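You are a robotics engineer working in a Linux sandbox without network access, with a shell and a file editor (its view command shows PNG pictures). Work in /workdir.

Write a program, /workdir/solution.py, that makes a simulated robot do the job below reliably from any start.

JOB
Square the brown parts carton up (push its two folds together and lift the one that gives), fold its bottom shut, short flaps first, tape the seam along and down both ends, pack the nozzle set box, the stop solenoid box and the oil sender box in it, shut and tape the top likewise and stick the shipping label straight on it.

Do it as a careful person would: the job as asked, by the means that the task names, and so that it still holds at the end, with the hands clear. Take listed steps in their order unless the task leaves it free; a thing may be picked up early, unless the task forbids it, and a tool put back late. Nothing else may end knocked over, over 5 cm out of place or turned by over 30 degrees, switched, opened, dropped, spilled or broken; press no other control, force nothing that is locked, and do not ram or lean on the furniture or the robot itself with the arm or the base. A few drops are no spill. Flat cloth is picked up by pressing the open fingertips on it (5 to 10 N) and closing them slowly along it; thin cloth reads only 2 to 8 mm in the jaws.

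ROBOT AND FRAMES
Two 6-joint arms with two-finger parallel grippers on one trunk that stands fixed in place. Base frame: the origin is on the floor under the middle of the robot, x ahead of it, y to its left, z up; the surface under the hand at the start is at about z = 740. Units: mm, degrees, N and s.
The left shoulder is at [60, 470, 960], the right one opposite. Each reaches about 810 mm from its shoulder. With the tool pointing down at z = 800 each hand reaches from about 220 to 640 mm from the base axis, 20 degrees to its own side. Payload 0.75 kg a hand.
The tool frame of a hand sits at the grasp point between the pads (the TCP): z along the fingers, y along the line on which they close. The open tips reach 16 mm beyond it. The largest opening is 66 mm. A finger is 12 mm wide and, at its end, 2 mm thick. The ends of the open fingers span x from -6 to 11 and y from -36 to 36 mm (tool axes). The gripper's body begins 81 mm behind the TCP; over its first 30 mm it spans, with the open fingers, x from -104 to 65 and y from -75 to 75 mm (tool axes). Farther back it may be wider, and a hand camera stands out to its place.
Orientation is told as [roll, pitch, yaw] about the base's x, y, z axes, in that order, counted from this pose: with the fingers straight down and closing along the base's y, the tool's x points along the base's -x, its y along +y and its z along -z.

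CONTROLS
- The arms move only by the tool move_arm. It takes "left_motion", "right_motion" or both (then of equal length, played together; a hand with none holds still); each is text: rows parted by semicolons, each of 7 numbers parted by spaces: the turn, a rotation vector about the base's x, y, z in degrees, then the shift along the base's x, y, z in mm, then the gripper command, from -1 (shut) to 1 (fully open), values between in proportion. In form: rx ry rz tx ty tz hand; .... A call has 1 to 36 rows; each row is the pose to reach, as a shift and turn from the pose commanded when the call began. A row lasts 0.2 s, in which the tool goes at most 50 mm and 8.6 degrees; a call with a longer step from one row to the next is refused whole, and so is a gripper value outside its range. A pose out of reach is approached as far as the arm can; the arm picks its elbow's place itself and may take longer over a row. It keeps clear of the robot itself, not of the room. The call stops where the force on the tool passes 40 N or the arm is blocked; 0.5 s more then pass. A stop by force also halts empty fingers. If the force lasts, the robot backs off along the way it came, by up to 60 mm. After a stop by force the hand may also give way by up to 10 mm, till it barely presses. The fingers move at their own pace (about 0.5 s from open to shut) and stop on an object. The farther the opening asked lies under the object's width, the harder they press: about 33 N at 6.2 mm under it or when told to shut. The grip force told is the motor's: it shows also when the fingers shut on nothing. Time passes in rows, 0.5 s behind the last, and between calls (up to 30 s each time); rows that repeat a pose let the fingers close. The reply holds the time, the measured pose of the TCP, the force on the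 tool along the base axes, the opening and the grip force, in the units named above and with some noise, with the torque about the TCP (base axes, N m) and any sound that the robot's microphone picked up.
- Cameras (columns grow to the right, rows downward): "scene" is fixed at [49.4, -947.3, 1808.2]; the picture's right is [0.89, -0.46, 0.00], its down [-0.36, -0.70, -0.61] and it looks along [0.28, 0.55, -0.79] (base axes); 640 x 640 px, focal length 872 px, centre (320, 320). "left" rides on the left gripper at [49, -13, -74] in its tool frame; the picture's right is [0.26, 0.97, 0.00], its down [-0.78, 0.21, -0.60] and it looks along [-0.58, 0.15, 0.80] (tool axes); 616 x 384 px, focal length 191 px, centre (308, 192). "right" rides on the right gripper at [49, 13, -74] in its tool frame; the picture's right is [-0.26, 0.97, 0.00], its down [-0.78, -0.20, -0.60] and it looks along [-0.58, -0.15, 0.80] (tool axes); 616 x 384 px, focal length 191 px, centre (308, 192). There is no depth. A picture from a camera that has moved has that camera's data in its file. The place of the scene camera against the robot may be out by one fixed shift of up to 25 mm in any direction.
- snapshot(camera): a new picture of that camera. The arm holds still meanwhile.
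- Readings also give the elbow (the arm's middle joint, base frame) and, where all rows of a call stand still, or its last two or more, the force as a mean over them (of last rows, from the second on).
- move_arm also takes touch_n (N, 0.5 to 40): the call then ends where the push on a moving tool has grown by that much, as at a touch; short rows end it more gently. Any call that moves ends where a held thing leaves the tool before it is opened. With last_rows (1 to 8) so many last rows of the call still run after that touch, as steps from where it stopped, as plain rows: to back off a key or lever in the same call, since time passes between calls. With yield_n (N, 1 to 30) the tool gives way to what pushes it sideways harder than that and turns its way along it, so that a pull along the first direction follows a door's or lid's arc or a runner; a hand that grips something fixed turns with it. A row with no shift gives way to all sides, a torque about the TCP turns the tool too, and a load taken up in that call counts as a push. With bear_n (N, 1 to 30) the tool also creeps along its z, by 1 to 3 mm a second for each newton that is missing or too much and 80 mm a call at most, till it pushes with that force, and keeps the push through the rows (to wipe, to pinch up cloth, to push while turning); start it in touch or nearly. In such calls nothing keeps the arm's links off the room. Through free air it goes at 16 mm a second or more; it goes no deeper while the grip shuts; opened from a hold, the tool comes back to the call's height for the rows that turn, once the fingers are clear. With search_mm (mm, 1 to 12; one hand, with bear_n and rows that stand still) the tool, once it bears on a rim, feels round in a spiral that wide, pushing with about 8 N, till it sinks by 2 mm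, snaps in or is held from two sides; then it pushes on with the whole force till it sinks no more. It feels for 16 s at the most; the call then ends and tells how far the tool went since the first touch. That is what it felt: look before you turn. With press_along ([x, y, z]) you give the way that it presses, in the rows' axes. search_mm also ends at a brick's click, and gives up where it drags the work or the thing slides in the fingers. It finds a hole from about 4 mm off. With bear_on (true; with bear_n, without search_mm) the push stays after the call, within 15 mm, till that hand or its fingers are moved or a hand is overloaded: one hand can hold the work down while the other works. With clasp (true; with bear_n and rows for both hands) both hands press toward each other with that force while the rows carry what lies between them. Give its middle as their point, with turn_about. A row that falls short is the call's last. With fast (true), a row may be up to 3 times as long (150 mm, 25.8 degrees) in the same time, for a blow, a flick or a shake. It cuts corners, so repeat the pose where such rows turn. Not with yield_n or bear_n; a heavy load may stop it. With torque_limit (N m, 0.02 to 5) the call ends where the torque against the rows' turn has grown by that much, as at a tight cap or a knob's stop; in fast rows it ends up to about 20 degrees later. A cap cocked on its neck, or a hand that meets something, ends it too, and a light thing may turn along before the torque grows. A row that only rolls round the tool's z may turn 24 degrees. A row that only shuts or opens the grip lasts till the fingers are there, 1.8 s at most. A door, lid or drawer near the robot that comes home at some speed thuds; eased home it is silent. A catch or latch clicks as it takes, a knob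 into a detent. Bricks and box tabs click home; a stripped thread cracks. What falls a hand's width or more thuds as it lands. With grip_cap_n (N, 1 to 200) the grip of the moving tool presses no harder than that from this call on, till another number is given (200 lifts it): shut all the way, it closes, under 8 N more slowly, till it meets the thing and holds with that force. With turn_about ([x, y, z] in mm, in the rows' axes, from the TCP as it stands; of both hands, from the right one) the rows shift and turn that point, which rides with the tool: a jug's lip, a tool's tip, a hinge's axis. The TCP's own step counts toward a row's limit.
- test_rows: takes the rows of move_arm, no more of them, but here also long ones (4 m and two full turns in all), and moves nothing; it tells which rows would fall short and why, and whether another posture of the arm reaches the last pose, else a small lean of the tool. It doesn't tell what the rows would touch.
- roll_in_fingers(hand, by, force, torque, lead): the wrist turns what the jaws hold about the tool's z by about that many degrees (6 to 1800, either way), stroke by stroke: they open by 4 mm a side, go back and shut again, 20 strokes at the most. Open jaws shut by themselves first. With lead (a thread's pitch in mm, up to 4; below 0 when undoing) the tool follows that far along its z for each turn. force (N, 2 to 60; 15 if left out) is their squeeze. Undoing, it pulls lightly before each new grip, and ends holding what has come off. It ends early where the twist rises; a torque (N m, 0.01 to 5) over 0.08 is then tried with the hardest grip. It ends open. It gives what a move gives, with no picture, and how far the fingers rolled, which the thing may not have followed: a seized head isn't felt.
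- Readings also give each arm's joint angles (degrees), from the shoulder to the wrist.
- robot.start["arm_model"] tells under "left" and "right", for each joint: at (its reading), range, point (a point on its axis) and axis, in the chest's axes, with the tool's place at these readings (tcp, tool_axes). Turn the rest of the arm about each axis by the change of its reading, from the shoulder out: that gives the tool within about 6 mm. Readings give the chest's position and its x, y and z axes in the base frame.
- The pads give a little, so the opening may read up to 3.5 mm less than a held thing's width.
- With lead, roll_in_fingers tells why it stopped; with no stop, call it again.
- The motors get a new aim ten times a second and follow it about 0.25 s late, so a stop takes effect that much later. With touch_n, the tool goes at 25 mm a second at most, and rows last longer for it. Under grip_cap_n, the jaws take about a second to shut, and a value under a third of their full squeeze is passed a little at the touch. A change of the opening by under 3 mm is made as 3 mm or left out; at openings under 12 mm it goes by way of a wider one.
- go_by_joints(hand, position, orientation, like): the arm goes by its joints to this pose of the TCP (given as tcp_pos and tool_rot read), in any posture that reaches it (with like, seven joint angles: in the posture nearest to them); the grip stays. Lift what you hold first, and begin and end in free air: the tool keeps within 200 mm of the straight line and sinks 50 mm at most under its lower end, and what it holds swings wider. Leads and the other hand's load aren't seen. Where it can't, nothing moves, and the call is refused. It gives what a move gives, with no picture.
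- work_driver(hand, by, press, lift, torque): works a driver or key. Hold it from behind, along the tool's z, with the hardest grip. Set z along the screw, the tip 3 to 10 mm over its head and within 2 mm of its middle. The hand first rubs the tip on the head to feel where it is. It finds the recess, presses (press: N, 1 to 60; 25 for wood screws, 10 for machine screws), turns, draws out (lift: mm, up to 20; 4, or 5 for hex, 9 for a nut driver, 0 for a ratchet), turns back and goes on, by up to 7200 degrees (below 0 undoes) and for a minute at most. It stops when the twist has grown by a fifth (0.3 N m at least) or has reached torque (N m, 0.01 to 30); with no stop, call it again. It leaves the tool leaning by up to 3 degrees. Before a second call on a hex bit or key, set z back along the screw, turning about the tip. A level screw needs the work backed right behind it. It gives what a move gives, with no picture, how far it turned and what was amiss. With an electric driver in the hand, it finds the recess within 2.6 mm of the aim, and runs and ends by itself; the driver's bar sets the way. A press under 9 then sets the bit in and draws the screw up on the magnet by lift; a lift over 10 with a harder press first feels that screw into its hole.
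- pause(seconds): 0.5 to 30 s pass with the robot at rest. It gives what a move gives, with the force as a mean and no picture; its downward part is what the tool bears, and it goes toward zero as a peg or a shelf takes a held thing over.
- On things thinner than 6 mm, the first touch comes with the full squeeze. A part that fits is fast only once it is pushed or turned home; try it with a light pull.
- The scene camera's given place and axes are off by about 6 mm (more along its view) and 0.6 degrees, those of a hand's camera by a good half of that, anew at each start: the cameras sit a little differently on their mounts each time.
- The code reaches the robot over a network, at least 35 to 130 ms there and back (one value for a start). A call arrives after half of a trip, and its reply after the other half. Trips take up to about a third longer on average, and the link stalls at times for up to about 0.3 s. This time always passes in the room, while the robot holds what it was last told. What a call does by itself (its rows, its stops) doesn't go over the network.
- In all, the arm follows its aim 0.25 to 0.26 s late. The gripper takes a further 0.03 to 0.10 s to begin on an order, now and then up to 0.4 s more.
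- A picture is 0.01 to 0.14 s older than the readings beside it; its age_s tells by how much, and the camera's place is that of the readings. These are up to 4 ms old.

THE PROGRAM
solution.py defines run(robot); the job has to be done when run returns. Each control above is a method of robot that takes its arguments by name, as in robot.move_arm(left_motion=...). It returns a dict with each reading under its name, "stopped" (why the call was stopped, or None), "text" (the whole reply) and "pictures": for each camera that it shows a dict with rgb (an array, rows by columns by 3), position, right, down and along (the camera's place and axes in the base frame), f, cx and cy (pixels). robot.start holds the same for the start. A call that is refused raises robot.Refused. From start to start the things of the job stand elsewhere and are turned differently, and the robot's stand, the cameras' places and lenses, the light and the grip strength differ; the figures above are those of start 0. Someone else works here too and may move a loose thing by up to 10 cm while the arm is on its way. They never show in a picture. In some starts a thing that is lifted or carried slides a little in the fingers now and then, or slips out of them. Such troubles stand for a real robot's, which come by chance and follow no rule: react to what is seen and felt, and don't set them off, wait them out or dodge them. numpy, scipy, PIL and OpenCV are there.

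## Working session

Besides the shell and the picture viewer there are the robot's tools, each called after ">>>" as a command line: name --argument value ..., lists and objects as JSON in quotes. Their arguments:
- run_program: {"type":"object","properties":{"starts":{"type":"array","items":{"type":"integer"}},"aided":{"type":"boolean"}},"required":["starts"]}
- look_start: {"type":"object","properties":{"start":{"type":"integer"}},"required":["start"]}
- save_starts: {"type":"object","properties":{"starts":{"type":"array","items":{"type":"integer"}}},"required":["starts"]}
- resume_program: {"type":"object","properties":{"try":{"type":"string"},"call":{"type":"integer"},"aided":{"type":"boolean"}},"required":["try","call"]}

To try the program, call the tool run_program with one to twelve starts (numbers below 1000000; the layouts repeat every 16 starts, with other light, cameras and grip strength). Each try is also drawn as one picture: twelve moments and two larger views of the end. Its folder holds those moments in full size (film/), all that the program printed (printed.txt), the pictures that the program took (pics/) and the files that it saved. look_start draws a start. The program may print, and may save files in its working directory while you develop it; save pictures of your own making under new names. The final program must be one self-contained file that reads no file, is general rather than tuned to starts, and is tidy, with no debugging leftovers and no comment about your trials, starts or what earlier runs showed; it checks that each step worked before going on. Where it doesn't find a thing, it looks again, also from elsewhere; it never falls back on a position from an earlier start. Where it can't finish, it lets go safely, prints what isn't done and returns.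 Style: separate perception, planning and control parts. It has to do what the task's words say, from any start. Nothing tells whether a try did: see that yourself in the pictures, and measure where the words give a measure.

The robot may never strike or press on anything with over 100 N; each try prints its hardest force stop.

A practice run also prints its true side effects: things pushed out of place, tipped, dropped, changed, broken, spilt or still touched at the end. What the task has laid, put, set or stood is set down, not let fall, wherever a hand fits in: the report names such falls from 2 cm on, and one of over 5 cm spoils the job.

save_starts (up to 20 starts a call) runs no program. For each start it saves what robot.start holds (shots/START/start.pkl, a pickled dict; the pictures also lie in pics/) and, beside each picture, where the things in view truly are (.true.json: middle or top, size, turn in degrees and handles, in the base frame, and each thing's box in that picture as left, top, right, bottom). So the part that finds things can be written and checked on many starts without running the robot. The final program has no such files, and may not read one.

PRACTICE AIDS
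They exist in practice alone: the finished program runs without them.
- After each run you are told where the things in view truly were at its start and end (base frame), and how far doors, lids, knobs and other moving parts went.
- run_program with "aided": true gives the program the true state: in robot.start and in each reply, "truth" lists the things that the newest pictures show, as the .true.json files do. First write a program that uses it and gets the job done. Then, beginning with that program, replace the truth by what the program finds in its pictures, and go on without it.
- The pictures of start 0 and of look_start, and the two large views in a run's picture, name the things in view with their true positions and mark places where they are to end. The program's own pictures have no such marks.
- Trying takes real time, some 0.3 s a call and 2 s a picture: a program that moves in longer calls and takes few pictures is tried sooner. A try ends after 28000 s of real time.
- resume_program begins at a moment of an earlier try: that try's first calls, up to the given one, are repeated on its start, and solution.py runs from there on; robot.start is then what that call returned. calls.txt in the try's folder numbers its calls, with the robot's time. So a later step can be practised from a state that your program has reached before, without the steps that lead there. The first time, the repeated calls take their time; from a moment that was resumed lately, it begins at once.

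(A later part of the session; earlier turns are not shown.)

View /tmp/m0.png

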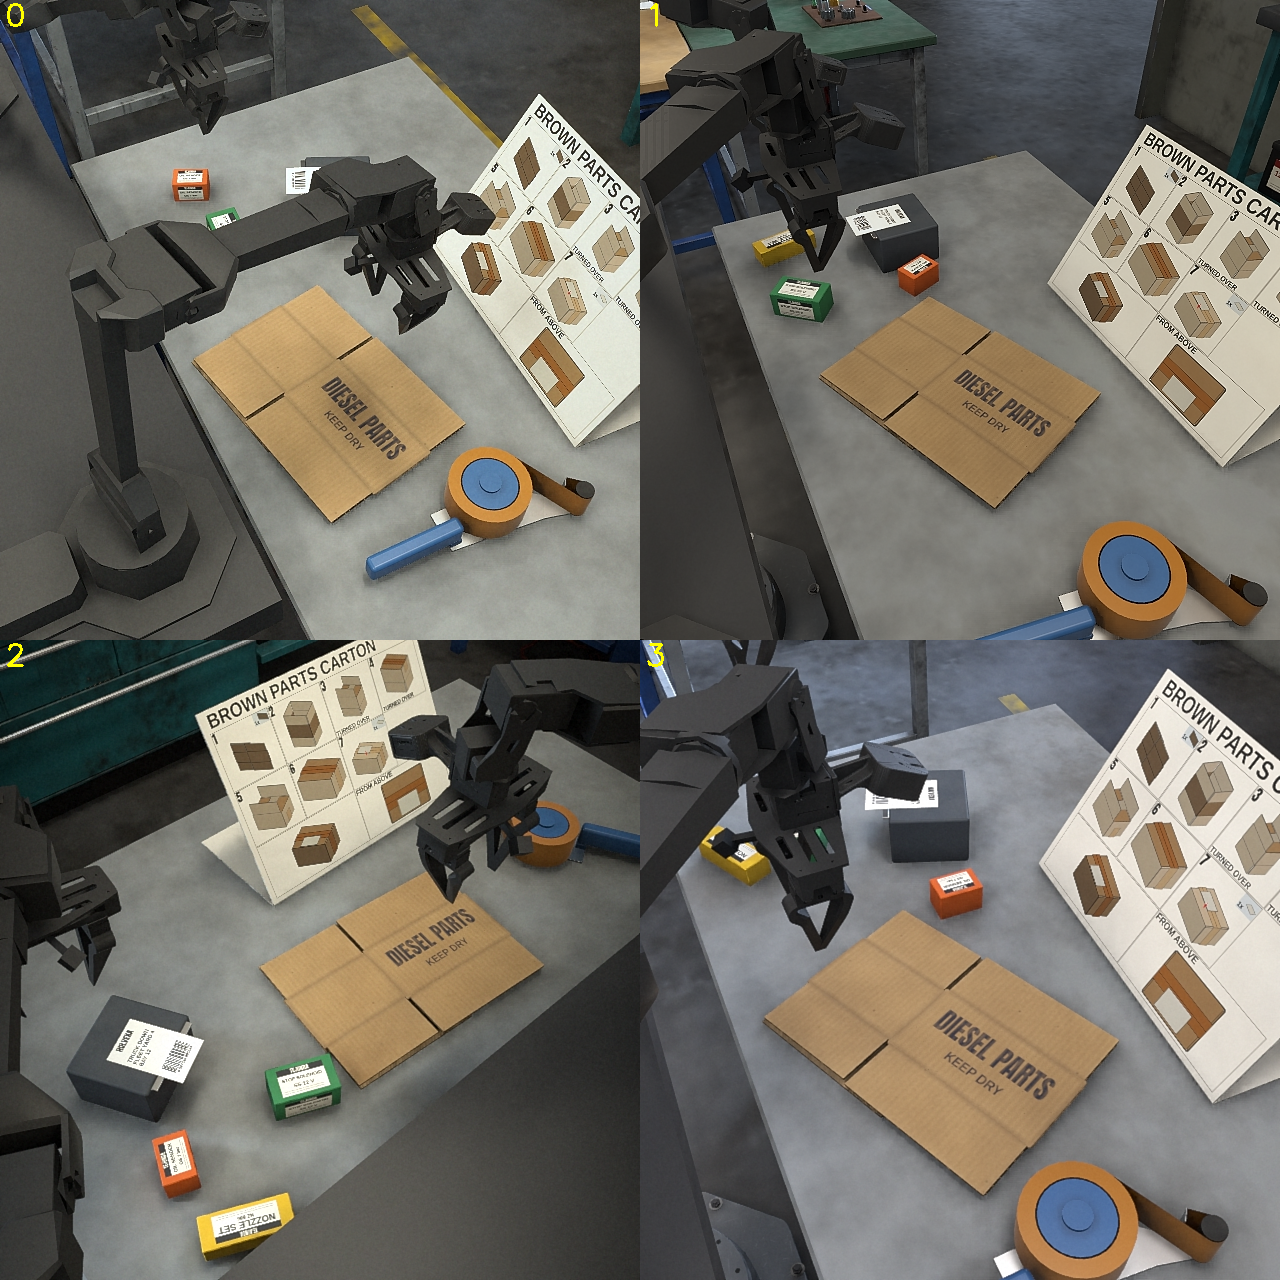

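View /tmp/m1.png

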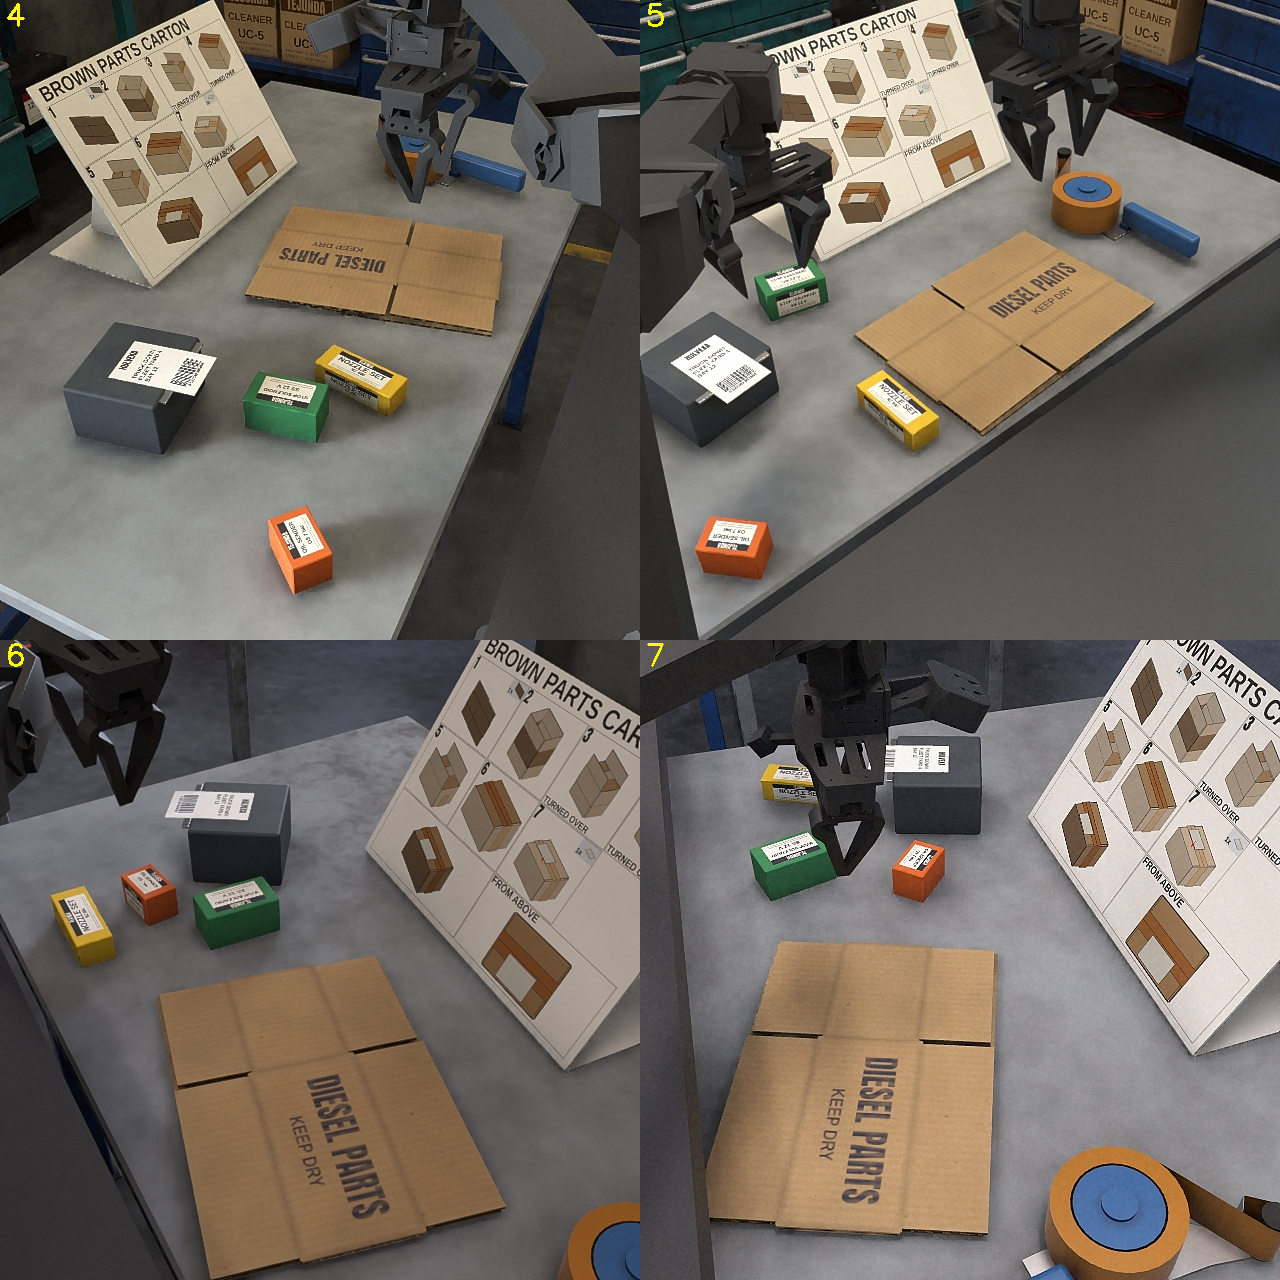

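View /tmp/m2.png

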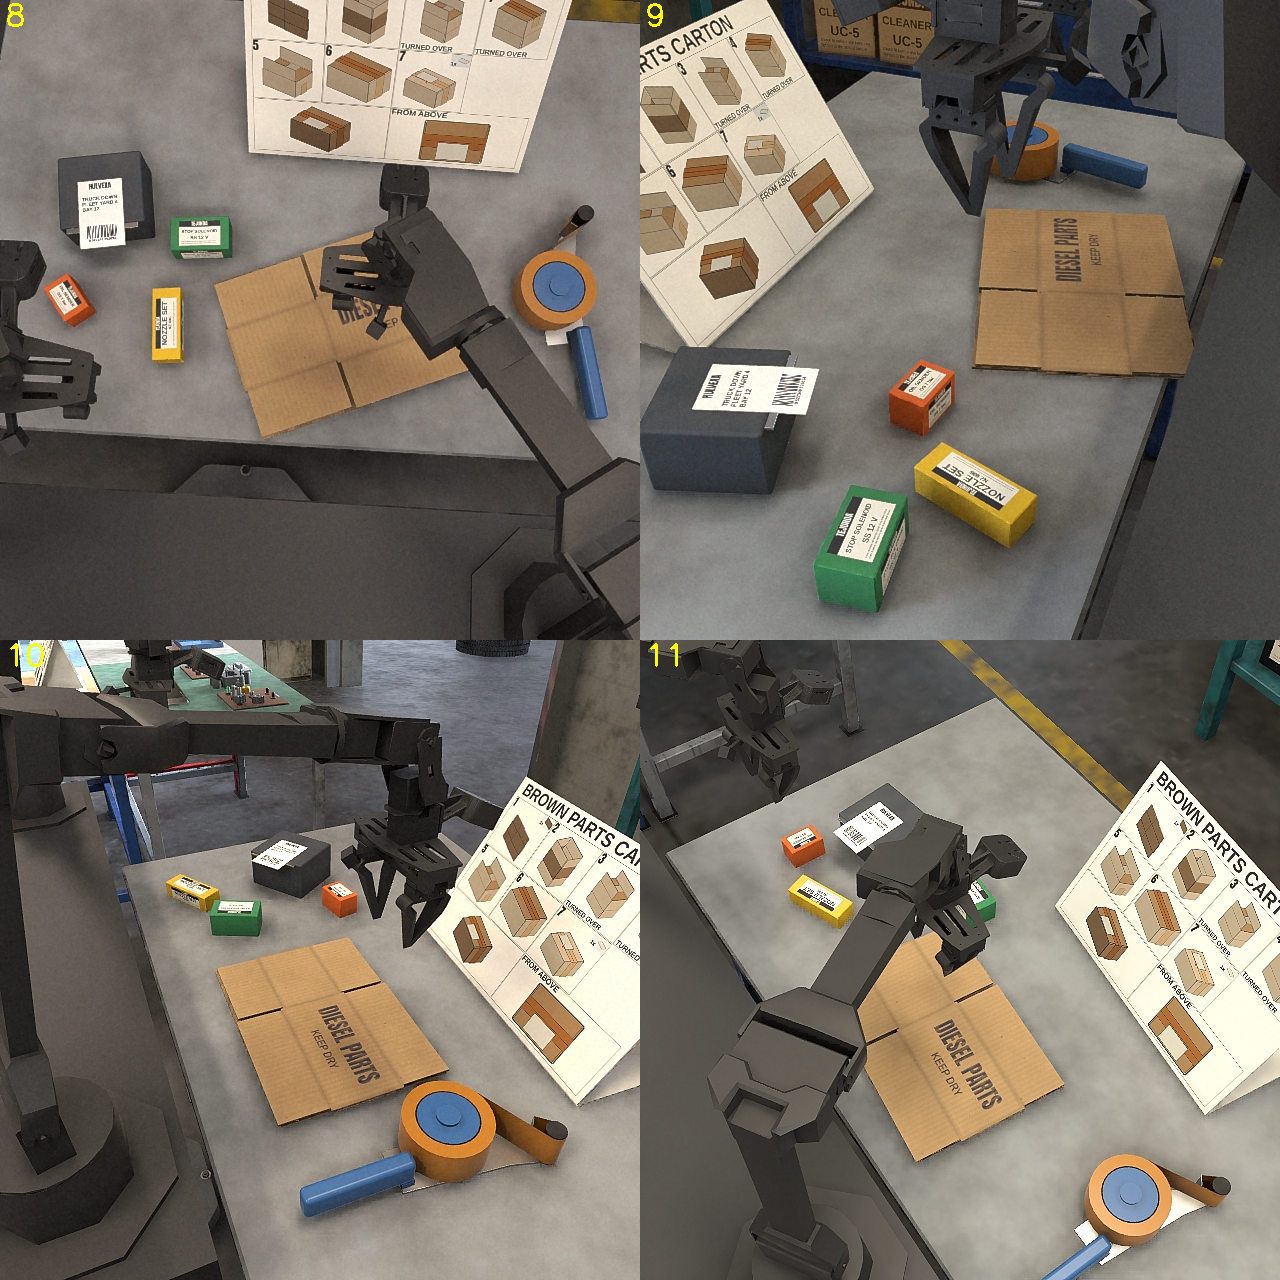

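View /tmp/m3.png

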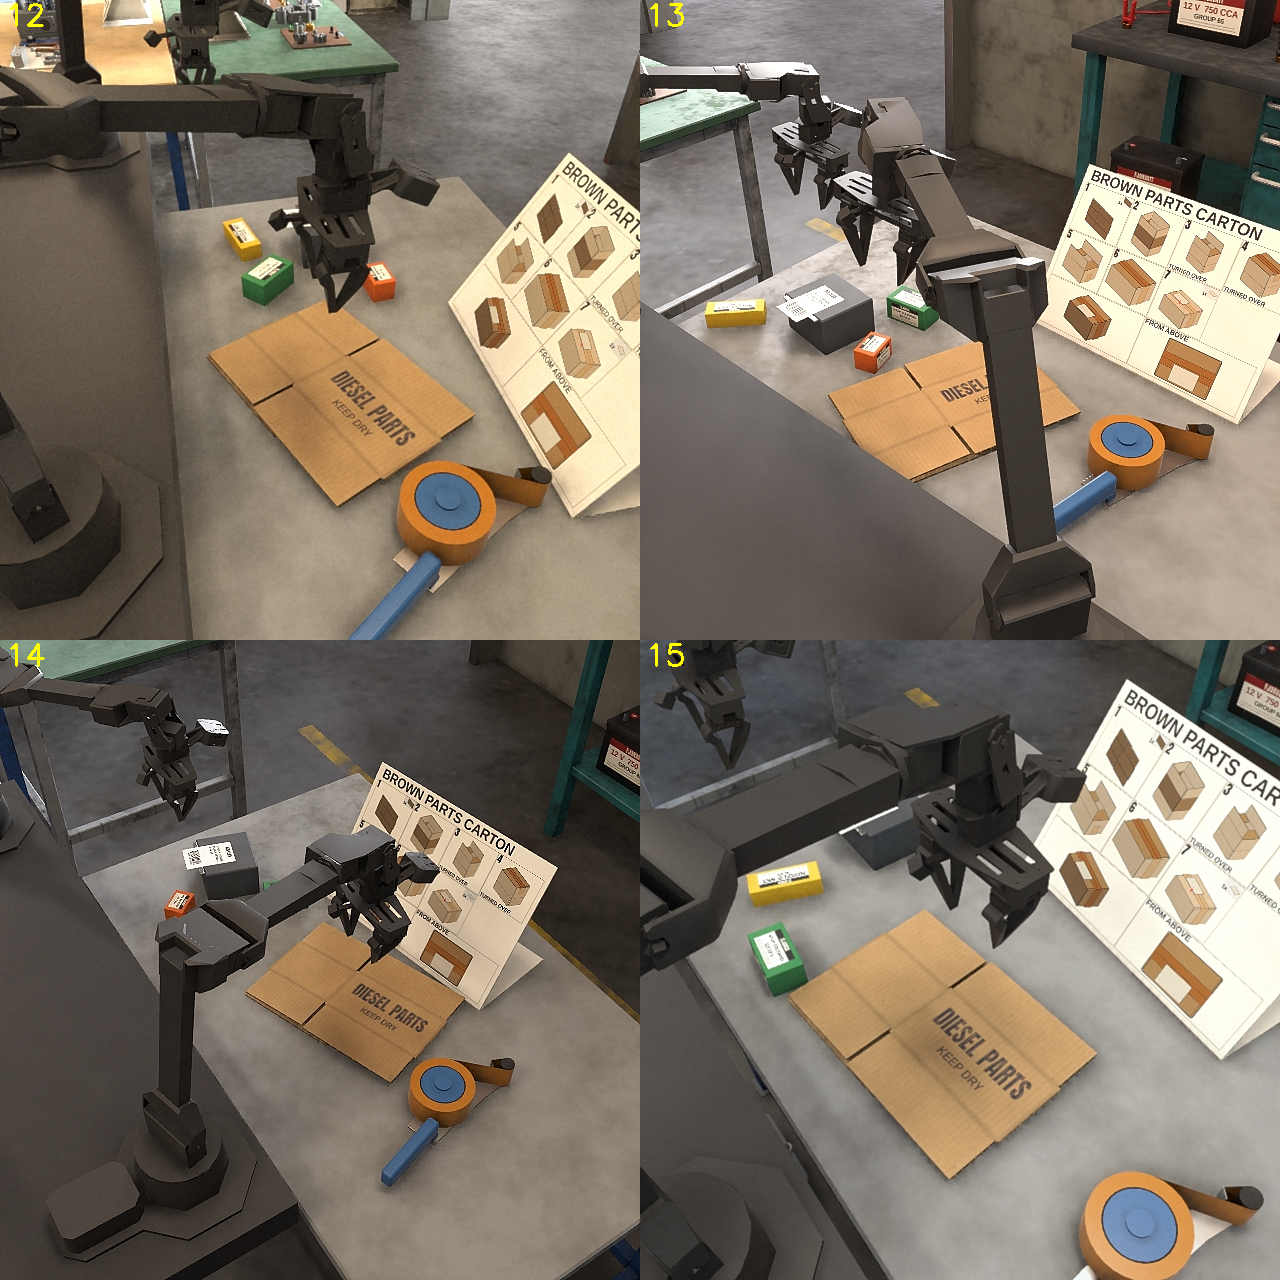

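```bash
cd /workdir; cat > /tmp/z.py <<'E'
import pickle, numpy as np, cv2
def L(s,c='scene'): return pickle.load(open(f'shots/{s}/start.pkl','rb'))['pictures'][c]['rgb'][:,:,::-1].copy()
a=L(13); src=np.float32([[450,165],[670,215],[603,422],[397,323]])
a=L(5); src=np.float32([[80,55],[322,0],[372,175],[180,262]])
H=cv2.getPerspectiveTransform(src,np.float32([[0,0],[840,0],[840,600],[0,600]]))
o1=cv2.warpPerspective(L(4),cv2.getPerspectiveTransform(np.float32([[27,88],[214,0],[298,162],[152,287]]),np.float32([[0,0],[840,0],[840,600],[0,600]])),(840,600),flags=cv2.INTER_CUBIC)
o2=cv2.resize(L(7)[0:420,380:640],None,fx=600/420,fy=600/420,interpolation=cv2.INTER_CUBIC)
cv2.imwrite('/tmp/a.png',np.hstack([o1,o2]))
cr=[(0,350,430),(10,290,410),(13,390,380),(5,360,100)]
ims=[cv2.resize(L(s)[y:y+200,x:x+290] if L(s)[y:y+200,x:x+290].shape[:2]==(200,290) else np.pad(L(s),((0,200),(0,200),(0,0)))[y:y+200,x:x+290],None,fx=2.3,fy=2.3,interpolation=cv2.INTER_CUBIC) for s,x,y in cr]
cv2.imwrite('/tmp/b.png',np.vstack([np.hstack(ims[:2]),np.hstack(ims[2:])]))
E
python3 /tmp/z.py
```

```text
(no output)
```

View /tmp/a.png

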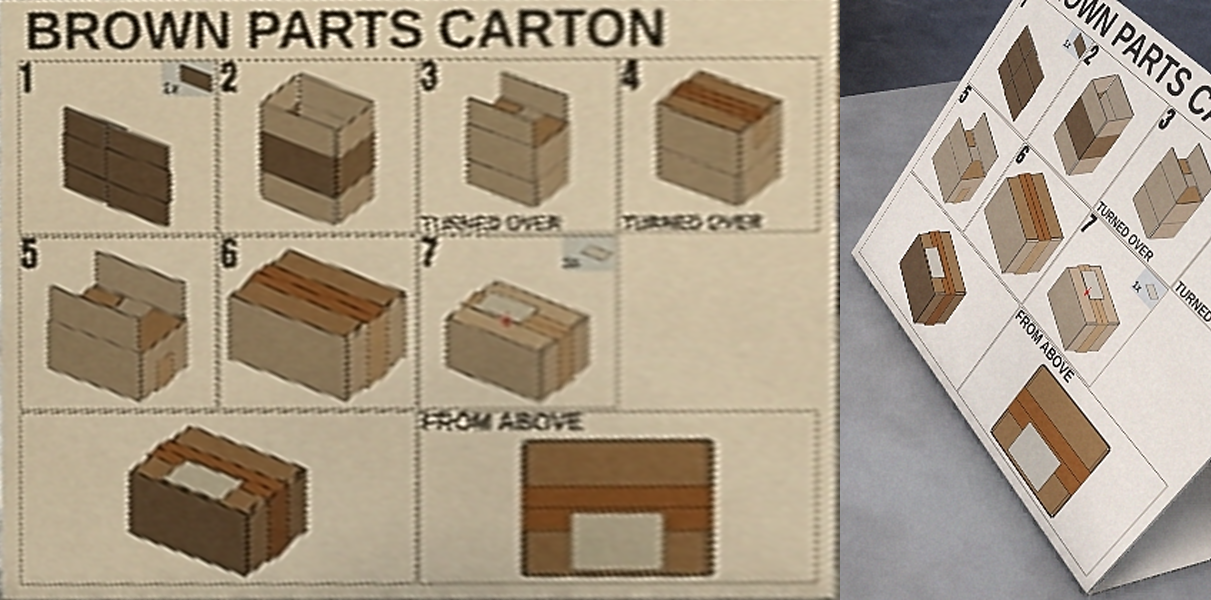

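View /tmp/b.png

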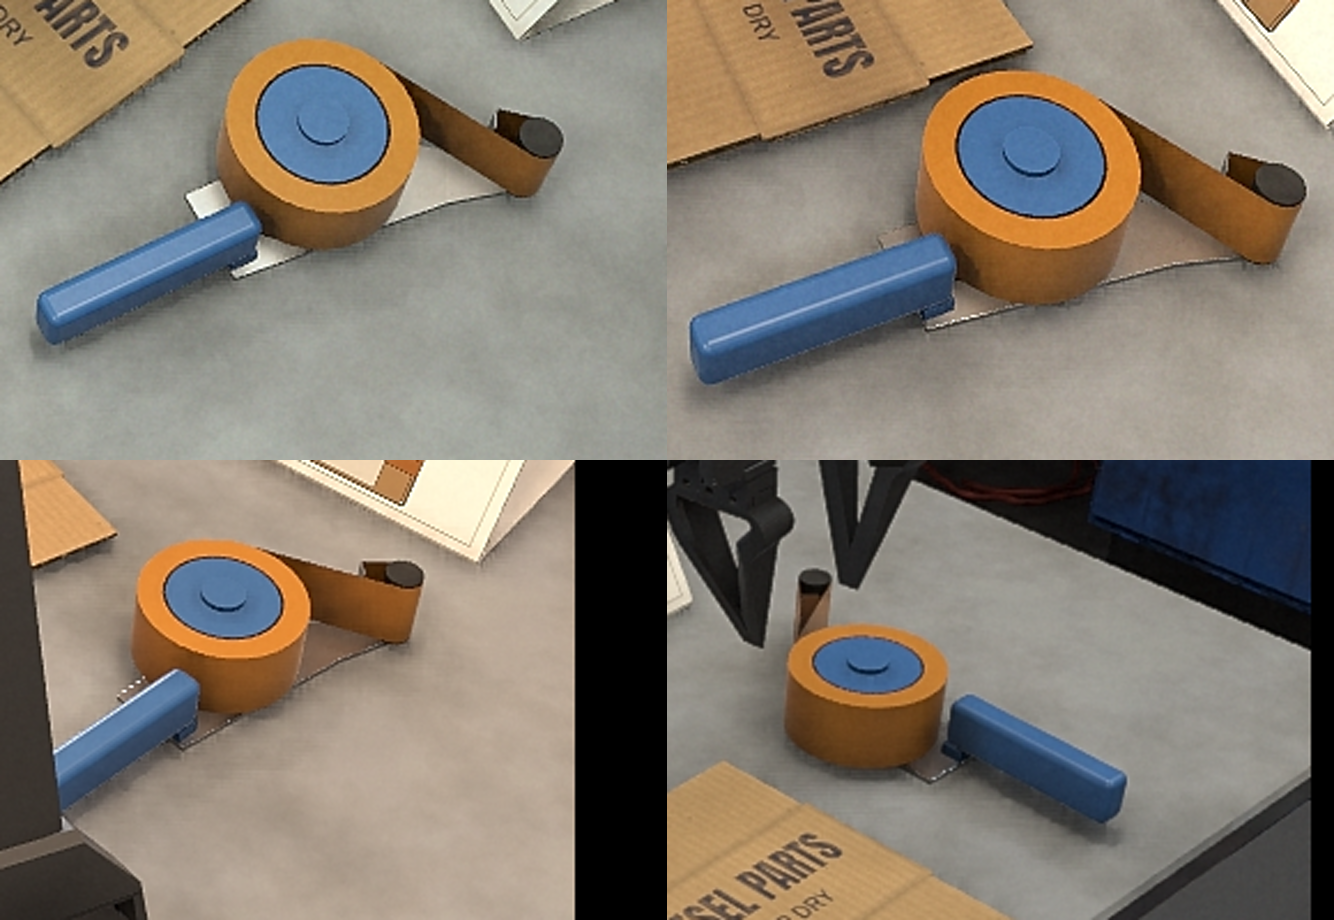

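```bash
mkdir -p /workdir/dev; cd /workdir; cat > dev/lib0.py <<'E'
import numpy as np, math, json, pickle, cv2
from scipy.spatial.transform import Rotation as Rot
R0=np.diag([-1.,1.,-1.])
def rpy(r,p,y): return Rot.from_euler('xyz',[r,p,y],degrees=True).as_matrix()@R0
def rv(v): return Rot.from_rotvec(np.array(v,float),degrees=True).as_matrix()
def A(*a): return np.array(a,float)
class Bot:
    def __init__(s,robot):
        s.r=robot; s.last=robot.start
        s.p={h:A(*s.last[h+'_tcp_pos']) for h in('left','right')}
        s.R={h:rpy(*s.last[h+'_tool_rot']) for h in('left','right')}
        s.g={h:s.last[h+'_gripper_width']/33-1 for h in('left','right')}
    def rows(s,h,p,R,g,n):
        d=p-s.p[h]; w=Rot.from_matrix(R@s.R[h].T).as_rotvec(degrees=True)
        return ';'.join(' '.join('%.3f'%x for x in [*(w*k/n),*(d*k/n),g]) for k in range(1,n+1))
    def go(s,step=40,hold=0,**kw):
        t={h:kw.pop(h) for h in('left','right') if h in kw}
        n=1
        for h,v in t.items():
            p,R,g=v
            p=s.p[h] if p is None else np.array(p,float); R=s.R[h] if R is None else R; g=s.g[h] if g is None else g
            t[h]=(p,R,g)
            n=max(n,math.ceil(np.linalg.norm(p-s.p[h])/step),math.ceil(np.degrees(Rot.from_matrix(R@s.R[h].T).magnitude())/8))
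        m={}
        for h,v in t.items():
            r=s.rows(h,*v,n); r+=(';'+r.split(';')[-1])*hold
            m[h+'_motion']=r
        s.last=s.r.move_arm(**m,**kw)
        for h,v in t.items(): s.p[h],s.R[h],s.g[h]=v
        return s.last
E
cat dev/lib0.py > solution.py; cat >> solution.py <<'E'
def run(robot):
    b=Bot(robot)
    print([m for m in dir(robot) if not m.startswith('_')])
    print(robot.start.keys()); print(robot.start.get('truth'))
    r=b.go(right=([500,-580,900],rpy(0,0,0),1),left=([500,13,900],rpy(0,0,0),1))
    print(r['text']); print(r.keys(), r['pictures'].keys()); print(r.get('truth'))
    r=robot.snapshot(camera='right'); print(r['text']); print(r.keys(), r['pictures'].keys())
    r=robot.snapshot(camera='left')
    r=b.go(right=([560,-580,850],rpy(0,20,0),1),left=([440,40,850],rpy(0,-20,-20),1)); print(r['text'])
    r=robot.snapshot(camera='right');r=robot.snapshot(camera='left')
    r=b.go(right=([560,-500,830],rpy(0,0,-90),1)); print(r['text'])
    r=robot.snapshot(camera='right')
    r=b.go(right=([560,-500,900],rpy(0,0,0),1)); print(r['text'])
    r=b.go(right=([560,-650,900],rpy(0,0,90),1)); print(r['text'])
    r=b.go(right=([560,-630,820],rpy(0,0,90),1)); print(r['text'])
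    r=robot.snapshot(camera='right')
    r=b.go(right=([500,-500,950],rpy(0,0,0),1)); print(r['text'])
    r=b.go(right=([560,-380,900],rpy(0,-30,0),1)); print(r['text'])
    r=robot.snapshot(camera='right')
E
```

```text
(no output)
```

>>> run_program --starts '[0]' --aided true

```text
start 0: the program ran to its end; ended at 18 s after 15 calls; force stops 0; side effects: none; picture: runs/002_start0/film.png
truly, at the start (base frame, mm): brown parts carton middle [366.0, -256.0, 742.0], turned -79.0 degrees; nozzle set box middle [282.0, 13.0, 756.0], turned -82.0 degrees; brown parts carton inside top [322.0, -265.0, 813.0], turned -79.0 degrees; stop solenoid box middle [376.0, 9.0, 762.0], turned -95.0 degrees; oil sender box middle [370.0, 155.0, 760.0], turned -25.0 degrees; shipping label middle [541.0, 13.0, 815.0], turned -116.0 degrees; brown parts carton back wall middle [392.0, -394.0, 751.0], turned to 178.0 degrees (shut 90.0, open 0.0); brown parts carton back top flap middle [477.0, -378.0, 751.0], turned to 0.0 degrees (shut 90.0, open 0.0); brown parts carton right top flap middle [478.0, -408.0, 744.0], turned to -0.0 degrees (shut 90.0, open 0.0); brown parts carton right wall middle [397.0, -424.0, 744.0], turned to 2.0 degrees (shut 90.0, open 0.0); brown parts carton back bottom flap middle [307.0, -410.0, 751.0], turned to 0.0 degrees (shut 90.0, open 0.0); brown parts carton right bottom flap middle [316.0, -439.0, 744.0], turned to -0.0 degrees (shut 90.0, open 0.0); brown parts carton front top flap middle [451.0, -240.0, 742.0], turned to 0.0 degrees (shut 90.0, open 0.0); blue tape gun middle [451.0, -584.0, 769.0], turned -2.0 degrees; brown parts carton left top flap middle [441.0, -211.0, 748.0], turned to 0.0 degrees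 (shut 90.0, open 0.0); brown parts carton left wall middle [360.0, -227.0, 748.0], turned to 2.0 degrees (shut 90.0, open 0.0)
truly, at the end (base frame, mm): brown parts carton middle [366.0, -256.0, 742.0], turned -79.0 degrees; nozzle set box middle [282.0, 13.0, 756.0], turned -82.0 degrees; brown parts carton inside top [322.0, -265.0, 813.0], turned -79.0 degrees; stop solenoid box middle [376.0, 9.0, 762.0], turned -95.0 degrees; oil sender box middle [370.0, 155.0, 760.0], turned -25.0 degrees; shipping label middle [541.0, 13.0, 815.0], turned -116.0 degrees; brown parts carton front top flap middle [451.0, -240.0, 742.0], turned to 0.0 degrees (shut 90.0, open 0.0); brown parts carton left top flap middle [441.0, -211.0, 748.0], turned to 0.0 degrees (shut 90.0, open 0.0); brown parts carton back top flap middle [477.0, -378.0, 751.0], turned to 0.0 degrees (shut 90.0, open 0.0); brown parts carton left wall middle [360.0, -227.0, 748.0], turned to 2.0 degrees (shut 90.0, open 0.0); brown parts carton right top flap middle [478.0, -408.0, 744.0], turned to -0.0 degrees (shut 90.0, open 0.0); brown parts carton back wall middle [392.0, -394.0, 751.0], turned to 178.0 degrees (shut 90.0, open 0.0); leaflet middle [755.0, -363.0, 873.0], turned -94.0 degrees; brown parts carton right wall middle [397.0, -424.0, 744.0], turned to 2.0 degrees (shut 90.0, open 0.0); label feeder middle [571.0, -1.0, 777.0], turned -116.0 degrees; brown parts carton left bottom flap middle [279.0, -242.0, 748.0], turned to 0.0 degrees (shut 90.0, open 0.0)
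truly, parts that move: brown parts carton back wall turns from 90 (shut) to 0 (open) degrees: 178 at the start, 178 to 178 on the way, 178 at the end; brown parts carton back top flap turns from 90 (shut) to 0 (open) degrees: 0 at the start, 0 to 0 on the way, 0 at the end; brown parts carton right top flap turns from 90 (shut) to 0 (open) degrees: -0 at the start, -0 to -0 on the way, -0 at the end; brown parts carton right wall turns from 90 (shut) to 0 (open) degrees: 2 at the start, 2 to 2 on the way, 2 at the end; brown parts carton back bottom flap turns from 90 (shut) to 0 (open) degrees: 0 at the start, 0 to 0 on the way, 0 at the end; brown parts carton right bottom flap turns from 90 (shut) to 0 (open) degrees: -0 at the start, -0 to -0 on the way, -0 at the end; brown parts carton front top flap turns from 90 (shut) to 0 (open) degrees: 0 at the start, 0 to 0 on the way, 0 at the end; brown parts carton left top flap turns from 90 (shut) to 0 (open) degrees: 0 at the start, 0 to 0 on the way, 0 at the end
nger_force: 0.1
right_joint angles: [-6.9, 22.9, 0.0, 79.4, 0.6, 79.8, -97.0]
right_elbow: [229.9, -490.0, 1212.9]
right joints allow a turn about the tool's z of: [270.0, -70.0]
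chest position: [-0.0, -0.1, 960.0]
chest axes: [[1.0, 0.0, 0.0], [0.0, 1.0, 0.0], [0.0, 0.0, 1.0]]
t: 13.5
left_tcp_pos: [316.7, 46.7, 948.2]
left_tool_rot: [1.2, -18.5, -20.6]
left_ft_force: [2.2, -5.2, 0.1]
left_moment: [0.07, 0.04, 0.04]
left_gripper_width: 66.0
left_finger_force: 0.1
left_joint angles: [64.2, 20.6, 0.0, 85.3, -15.3, 62.2, 49.4]
left_elbow: [130.0, 325.2, 1219.9]
right_tcp_pos: [516.9, -507.3, 884.7]
right_tool_rot: [0.4, -0.6, 90.1]
right_ft_force: [1.9, -0.2, 1.6]
right_moment: [-0.01, 0.17, 0.04]
right_gripper_width: 66.0
right_finger_force: 0.0
right_joint angles: [-4.9, 25.9, 0.0, 87.6, 0.6, 66.9, -95.3]
right_elbow: [244.0, -486.0, 1203.9]
right joints allow a turn about the tool's z of: [270.0, -80.0]
chest position: [-0.0, -0.1, 960.0]
chest axes: [[1.0, 0.0, 0.0], [0.0, 1.0, 0.0], [0.0, 0.0, 1.0]]
t: 16.6
left_tcp_pos: [316.5, 46.9, 948.8]
left_tool_rot: [1.2, -18.5, -20.6]
left_ft_force: [3.0, -3.8, -0.8]
left_moment: [0.05, 0.05, 0.02]
left_gripper_width: 66.0
left_finger_force: 0.1
left_joint angles: [64.2, 20.5, 0.0, 85.3, -15.3, 62.2, 49.4]
left_elbow: [130.0, 325.2, 1219.9]
right_tcp_pos: [456.1, -375.4, 996.5]
right_tool_rot: [-0.4, 2.0, 0.4]
right_ft_force: [-0.4, 0.0, -3.2]
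right_moment: [0.01, -0.13, 0.0]
right_gripper_width: 66.0
right_finger_force: 0.1
right_joint angles: [13.4, 11.5, 0.0, 87.3, 0.0, 83.3, 12.9]
right_elbow: [175.2, -442.9, 1242.1]
right joints allow a turn about the tool's z of: [160.0, -180.0]
chest position: [-0.0, -0.1, 960.0]
chest axes: [[1.0, 0.0, 0.0], [0.0, 1.0, 0.0], [0.0, 0.0, 1.0]]
t: 18.0
left_tcp_pos: [316.5, 46.9, 949.1]
left_tool_rot: [1.2, -18.5, -20.6]
left_ft_force: [2.2, -3.2, -0.2]
left_moment: [0.02, 0.03, 0.0]
left_gripper_width: 66.0
left_finger_force: 0.1
left_joint angles: [64.2, 20.5, 0.0, 85.3, -15.3, 62.2, 49.4]
left_elbow: [130.0, 325.2, 1219.9]
right_tcp_pos: [516.0, -256.9, 964.5]
right_tool_rot: [-0.1, -29.8, -0.4]
right_ft_force: [0.7, 1.0, 3.0]
right_moment: [-0.06, 0.13, -0.05]
right_gripper_width: 66.0
right_finger_force: 0.1
right_joint angles: [30.9, 14.5, 0.0, 94.5, -20.7, 47.0, 42.3]
right_elbow: [174.0, -402.1, 1235.9]
right joints allow a turn about the tool's z of: [130.0, -210.0]
chest position: [-0.0, -0.1, 960.0]
chest axes: [[1.0, 0.0, 0.0], [0.0, 1.0, 0.0], [0.0, 0.0, 1.0]]
```

```bash
cd /workdir; ls -R runs/002_start0 | head -70; cat runs/002_start0/calls.txt | cut -c1-200; head -c 6000 runs/002_start0/printed.txt | cut -c1-900
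```

```text
runs/002_start0:
calls.txt
film
film.png
pics
printed.txt
solution.py

runs/002_start0/film:
00_0s.png
01_0s.png
02_6s.png
03_6s.png
04_6s.png
05_12s.png
06_12s.png
07_18s.png
08_18s.png
09_18s.png
10_18s.png
11_18s.png

runs/002_start0/pics:
000_left.json
000_left.png
000_right.json
000_right.png
000_scene.json
000_scene.png
002_right.json
002_right.png
003_left.json
003_left.png
005_right.json
005_right.png
006_left.json
006_left.png
009_right.json
009_right.png
014_right.json
014_right.png
018_right.json
018_right.png
1 1.1 s move_arm
2 1.2 s snapshot
3 1.3 s snapshot
4 2.8 s move_arm
5 2.9 s snapshot
6 3.0 s snapshot
7 6.1 s move_arm
8 6.2 s snapshot
9 9.3 s move_arm
10 12.3 s move_arm
11 13.5 s move_arm
12 13.6 s snapshot
13 16.6 s move_arm
14 18.0 s move_arm
15 18.1 s snapshot
['Refused', 'start']
dict_keys(['stopped', 'text', 't', 'left_tcp_pos', 'left_tool_rot', 'left_ft_force', 'left_moment', 'left_gripper_width', 'left_finger_force', 'left_joint angles', 'left_elbow', 'right_tcp_pos', 'right_tool_rot', 'right_ft_force', 'right_moment', 'right_gripper_width', 'right_finger_force', 'right_joint angles', 'right_elbow', 'chest position', 'chest axes', 'truth', 'pictures', 'arm_model'])
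[{'name': 'brown parts carton', 'centre': [366.0, -256.0, 742.0], 'size': [200.0, 101.0, 4.0], 'yaw': -79.0, 'tilt': 0, 'foot_top_z': [740.0, 743.0]}, {'name': 'nozzle set box', 'centre': [282.0, 13.0, 756.0], 'size': [105.0, 40.0, 32.0], 'yaw': -82.0, 'tilt': 0, 'foot_top_z': [740.0, 772.0]}, {'name': 'brown parts carton inside', 'top': [322.0, -265.0, 813.0], 'size': [188.0, 128.0], 'yaw': -79.0}, {'name': 'stop solenoid box', 'centre': [376.0, 9.0, 762.0], 'size': [85.0, 50.0, 45.0], 'yaw': -95.0, 'tilt': 0, 'foot_top_z': [740.0, 785.0]}, {'name': 'oil sender box', 'centre': [370.0, 155.0, 760.0], 'size': [60.0, 40.0, 40.0], 'yaw': -25.0, 'tilt': 0, 'foot_top_z': [740.0, 780.0]}, {'name': 'shipping label', 'centre': [541.0, 13.0, 815.0], 'size': [62.0, 100.0, 0.0], 'yaw': -116.0, 'tilt': 0, 'foot_top_z': [814.0, 816.0]}, {'name': 'brown parts carton back wall', 'centre': [392.0, -394.
t: 1.1
left_tcp_pos: [375.3, 18.4, 1011.0]
left_tool_rot: [0.0, 0.2, -0.1]
left_ft_force: [-2.5, 3.2, 0.1]
left_moment: [-0.07, -0.08, 0.04]
left_gripper_width: 66.0
left_finger_force: 0.1
left_joint angles: [55.0, 52.6, 0.0, 14.6, 0.2, 112.9, 55.0]
left_elbow: [216.9, 245.0, 1094.8]
left hand out of reach, approached as far as the arm can: row 2 (row 2: the arm is stretched; short by 32.0 mm and 0.0 degrees)
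right_tcp_pos: [456.7, -453.4, 965.4]
right_tool_rot: [-0.1, -0.4, 0.1]
right_ft_force: [1.9, 0.2, 2.3]
right_moment: [-0.06, 0.15, 0.0]
right_gripper_width: 66.0
right_finger_force: 0.1
right_joint angles: [2.4, 9.3, 0.0, 96.5, -0.1, 73.9, 2.3]
right_elbow: [167.1, -465.1, 1246.1]
left joints allow a turn about the tool's z of: [230.0, -120.0]
right joints allow a turn about the tool's z of: [170.0, -170.0]
chest position: [-0.0, -0.1, 960.0]
chest axes: [[1.0, 0.0, 0.0], [0.0, 1.0, 0.0], [0.0, 0.0, 1.0]]
dict_keys(['stopped', 'text', 't', 'left_tcp_pos', 'left_tool_rot', 'left_ft_force', 'left_moment', 'left_gripper_width', 'left_finger_force', 'left_joint angles', 'left_elbow', 'left hand out of reach, approached as far as the arm can', 'right_tcp_pos', 'right_tool_rot', 'right_ft_force', 'right_moment', 'right_gripper_width', 'right_finger_force', 'right_joint angles', 'right_elbow', "left joints allow a turn about the tool's z of", "right joints allow a turn about the tool's z of", 'chest position', 'chest axes', 'truth', 'pictures']) dict_keys([])
[{'name': 'brown parts carton', 'centre': [366.0, -256.0, 742.0], 'size': [200.0, 101.0, 4.0], 'yaw': -79.0, 'tilt': 0, 'foot_top_z': [740.0, 743.0]}, {'name': 'nozzle set box', 'centre': [282.0, 13.0, 756.0], 'size': [105.0, 40.0, 32.0], 'yaw': -82.0, 'tilt': 0, 'foot_top_z': [740.0, 772.0]}, {'name': 'brown parts carton inside', 'top': [322.0, -265.0, 813.0], 'size': [188.0, 128.0], 'yaw': -79.0}, {'name': 'stop solenoid box', 'centre': [376.0, 9.0, 762.0], 'size': [85.0, 50.0, 45.0], 'yaw': -95.0, 'tilt': 0, 'foot_top_z': [740.0, 785.0]}, {'name': 'oil sender box', 'centre': [370.0, 155.0, 760.0], 'size': [60.0, 40.0, 40.0], 'yaw': -25.0, 'tilt': 0, 'foot_top_z': [740.0, 780.0]}, {'name': 'shipping label', 'centre': [541.0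, 13.0, 815.0], 'size': [62.0, 100.0, 0.0], 'yaw': -116.0, 'tilt': 0, 'foot_top_z': [814.0, 816.0]}, {'name': 'brown parts carton right top flap', 'centre': [478.0, 
```

```bash
cd /workdir; cat > dev/mont.py <<'E'
import sys, cv2, numpy as np
# usage: mont.py out cols scale files...
out,cols,sc=sys.argv[1],int(sys.argv[2]),float(sys.argv[3])
ims=[]
for f in sys.argv[4:]:
    crop=None
    if '@' in f: f,c=f.split('@'); crop=[int(x) for x in c.split(',')]
    im=cv2.imread(f)
    if crop: im=im[crop[1]:crop[3],crop[0]:crop[2]]
    im=cv2.resize(im,None,fx=sc,fy=sc,interpolation=cv2.INTER_CUBIC if sc>1 else cv2.INTER_AREA)
    cv2.putText(im,f.split('/')[-1][:-4],(3,14),0,.5,(0,255,255),1); ims.append(im)
h=max(i.shape[0] for i in ims); w=max(i.shape[1] for i in ims)
ims=[np.pad(i,((0,h-i.shape[0]),(0,w-i.shape[1]),(0,0))) for i in ims]
while len(ims)%cols: ims.append(ims[0]*0)
cv2.imwrite(out,np.vstack([np.hstack(ims[i:i+cols]) for i in range(0,len(ims),cols)]))
E
python3 dev/mont.py /tmp/a.png 2 1 runs/002_start0/pics/0{02,05,09,14,18,06}*.png
```

```text
(no output)
```

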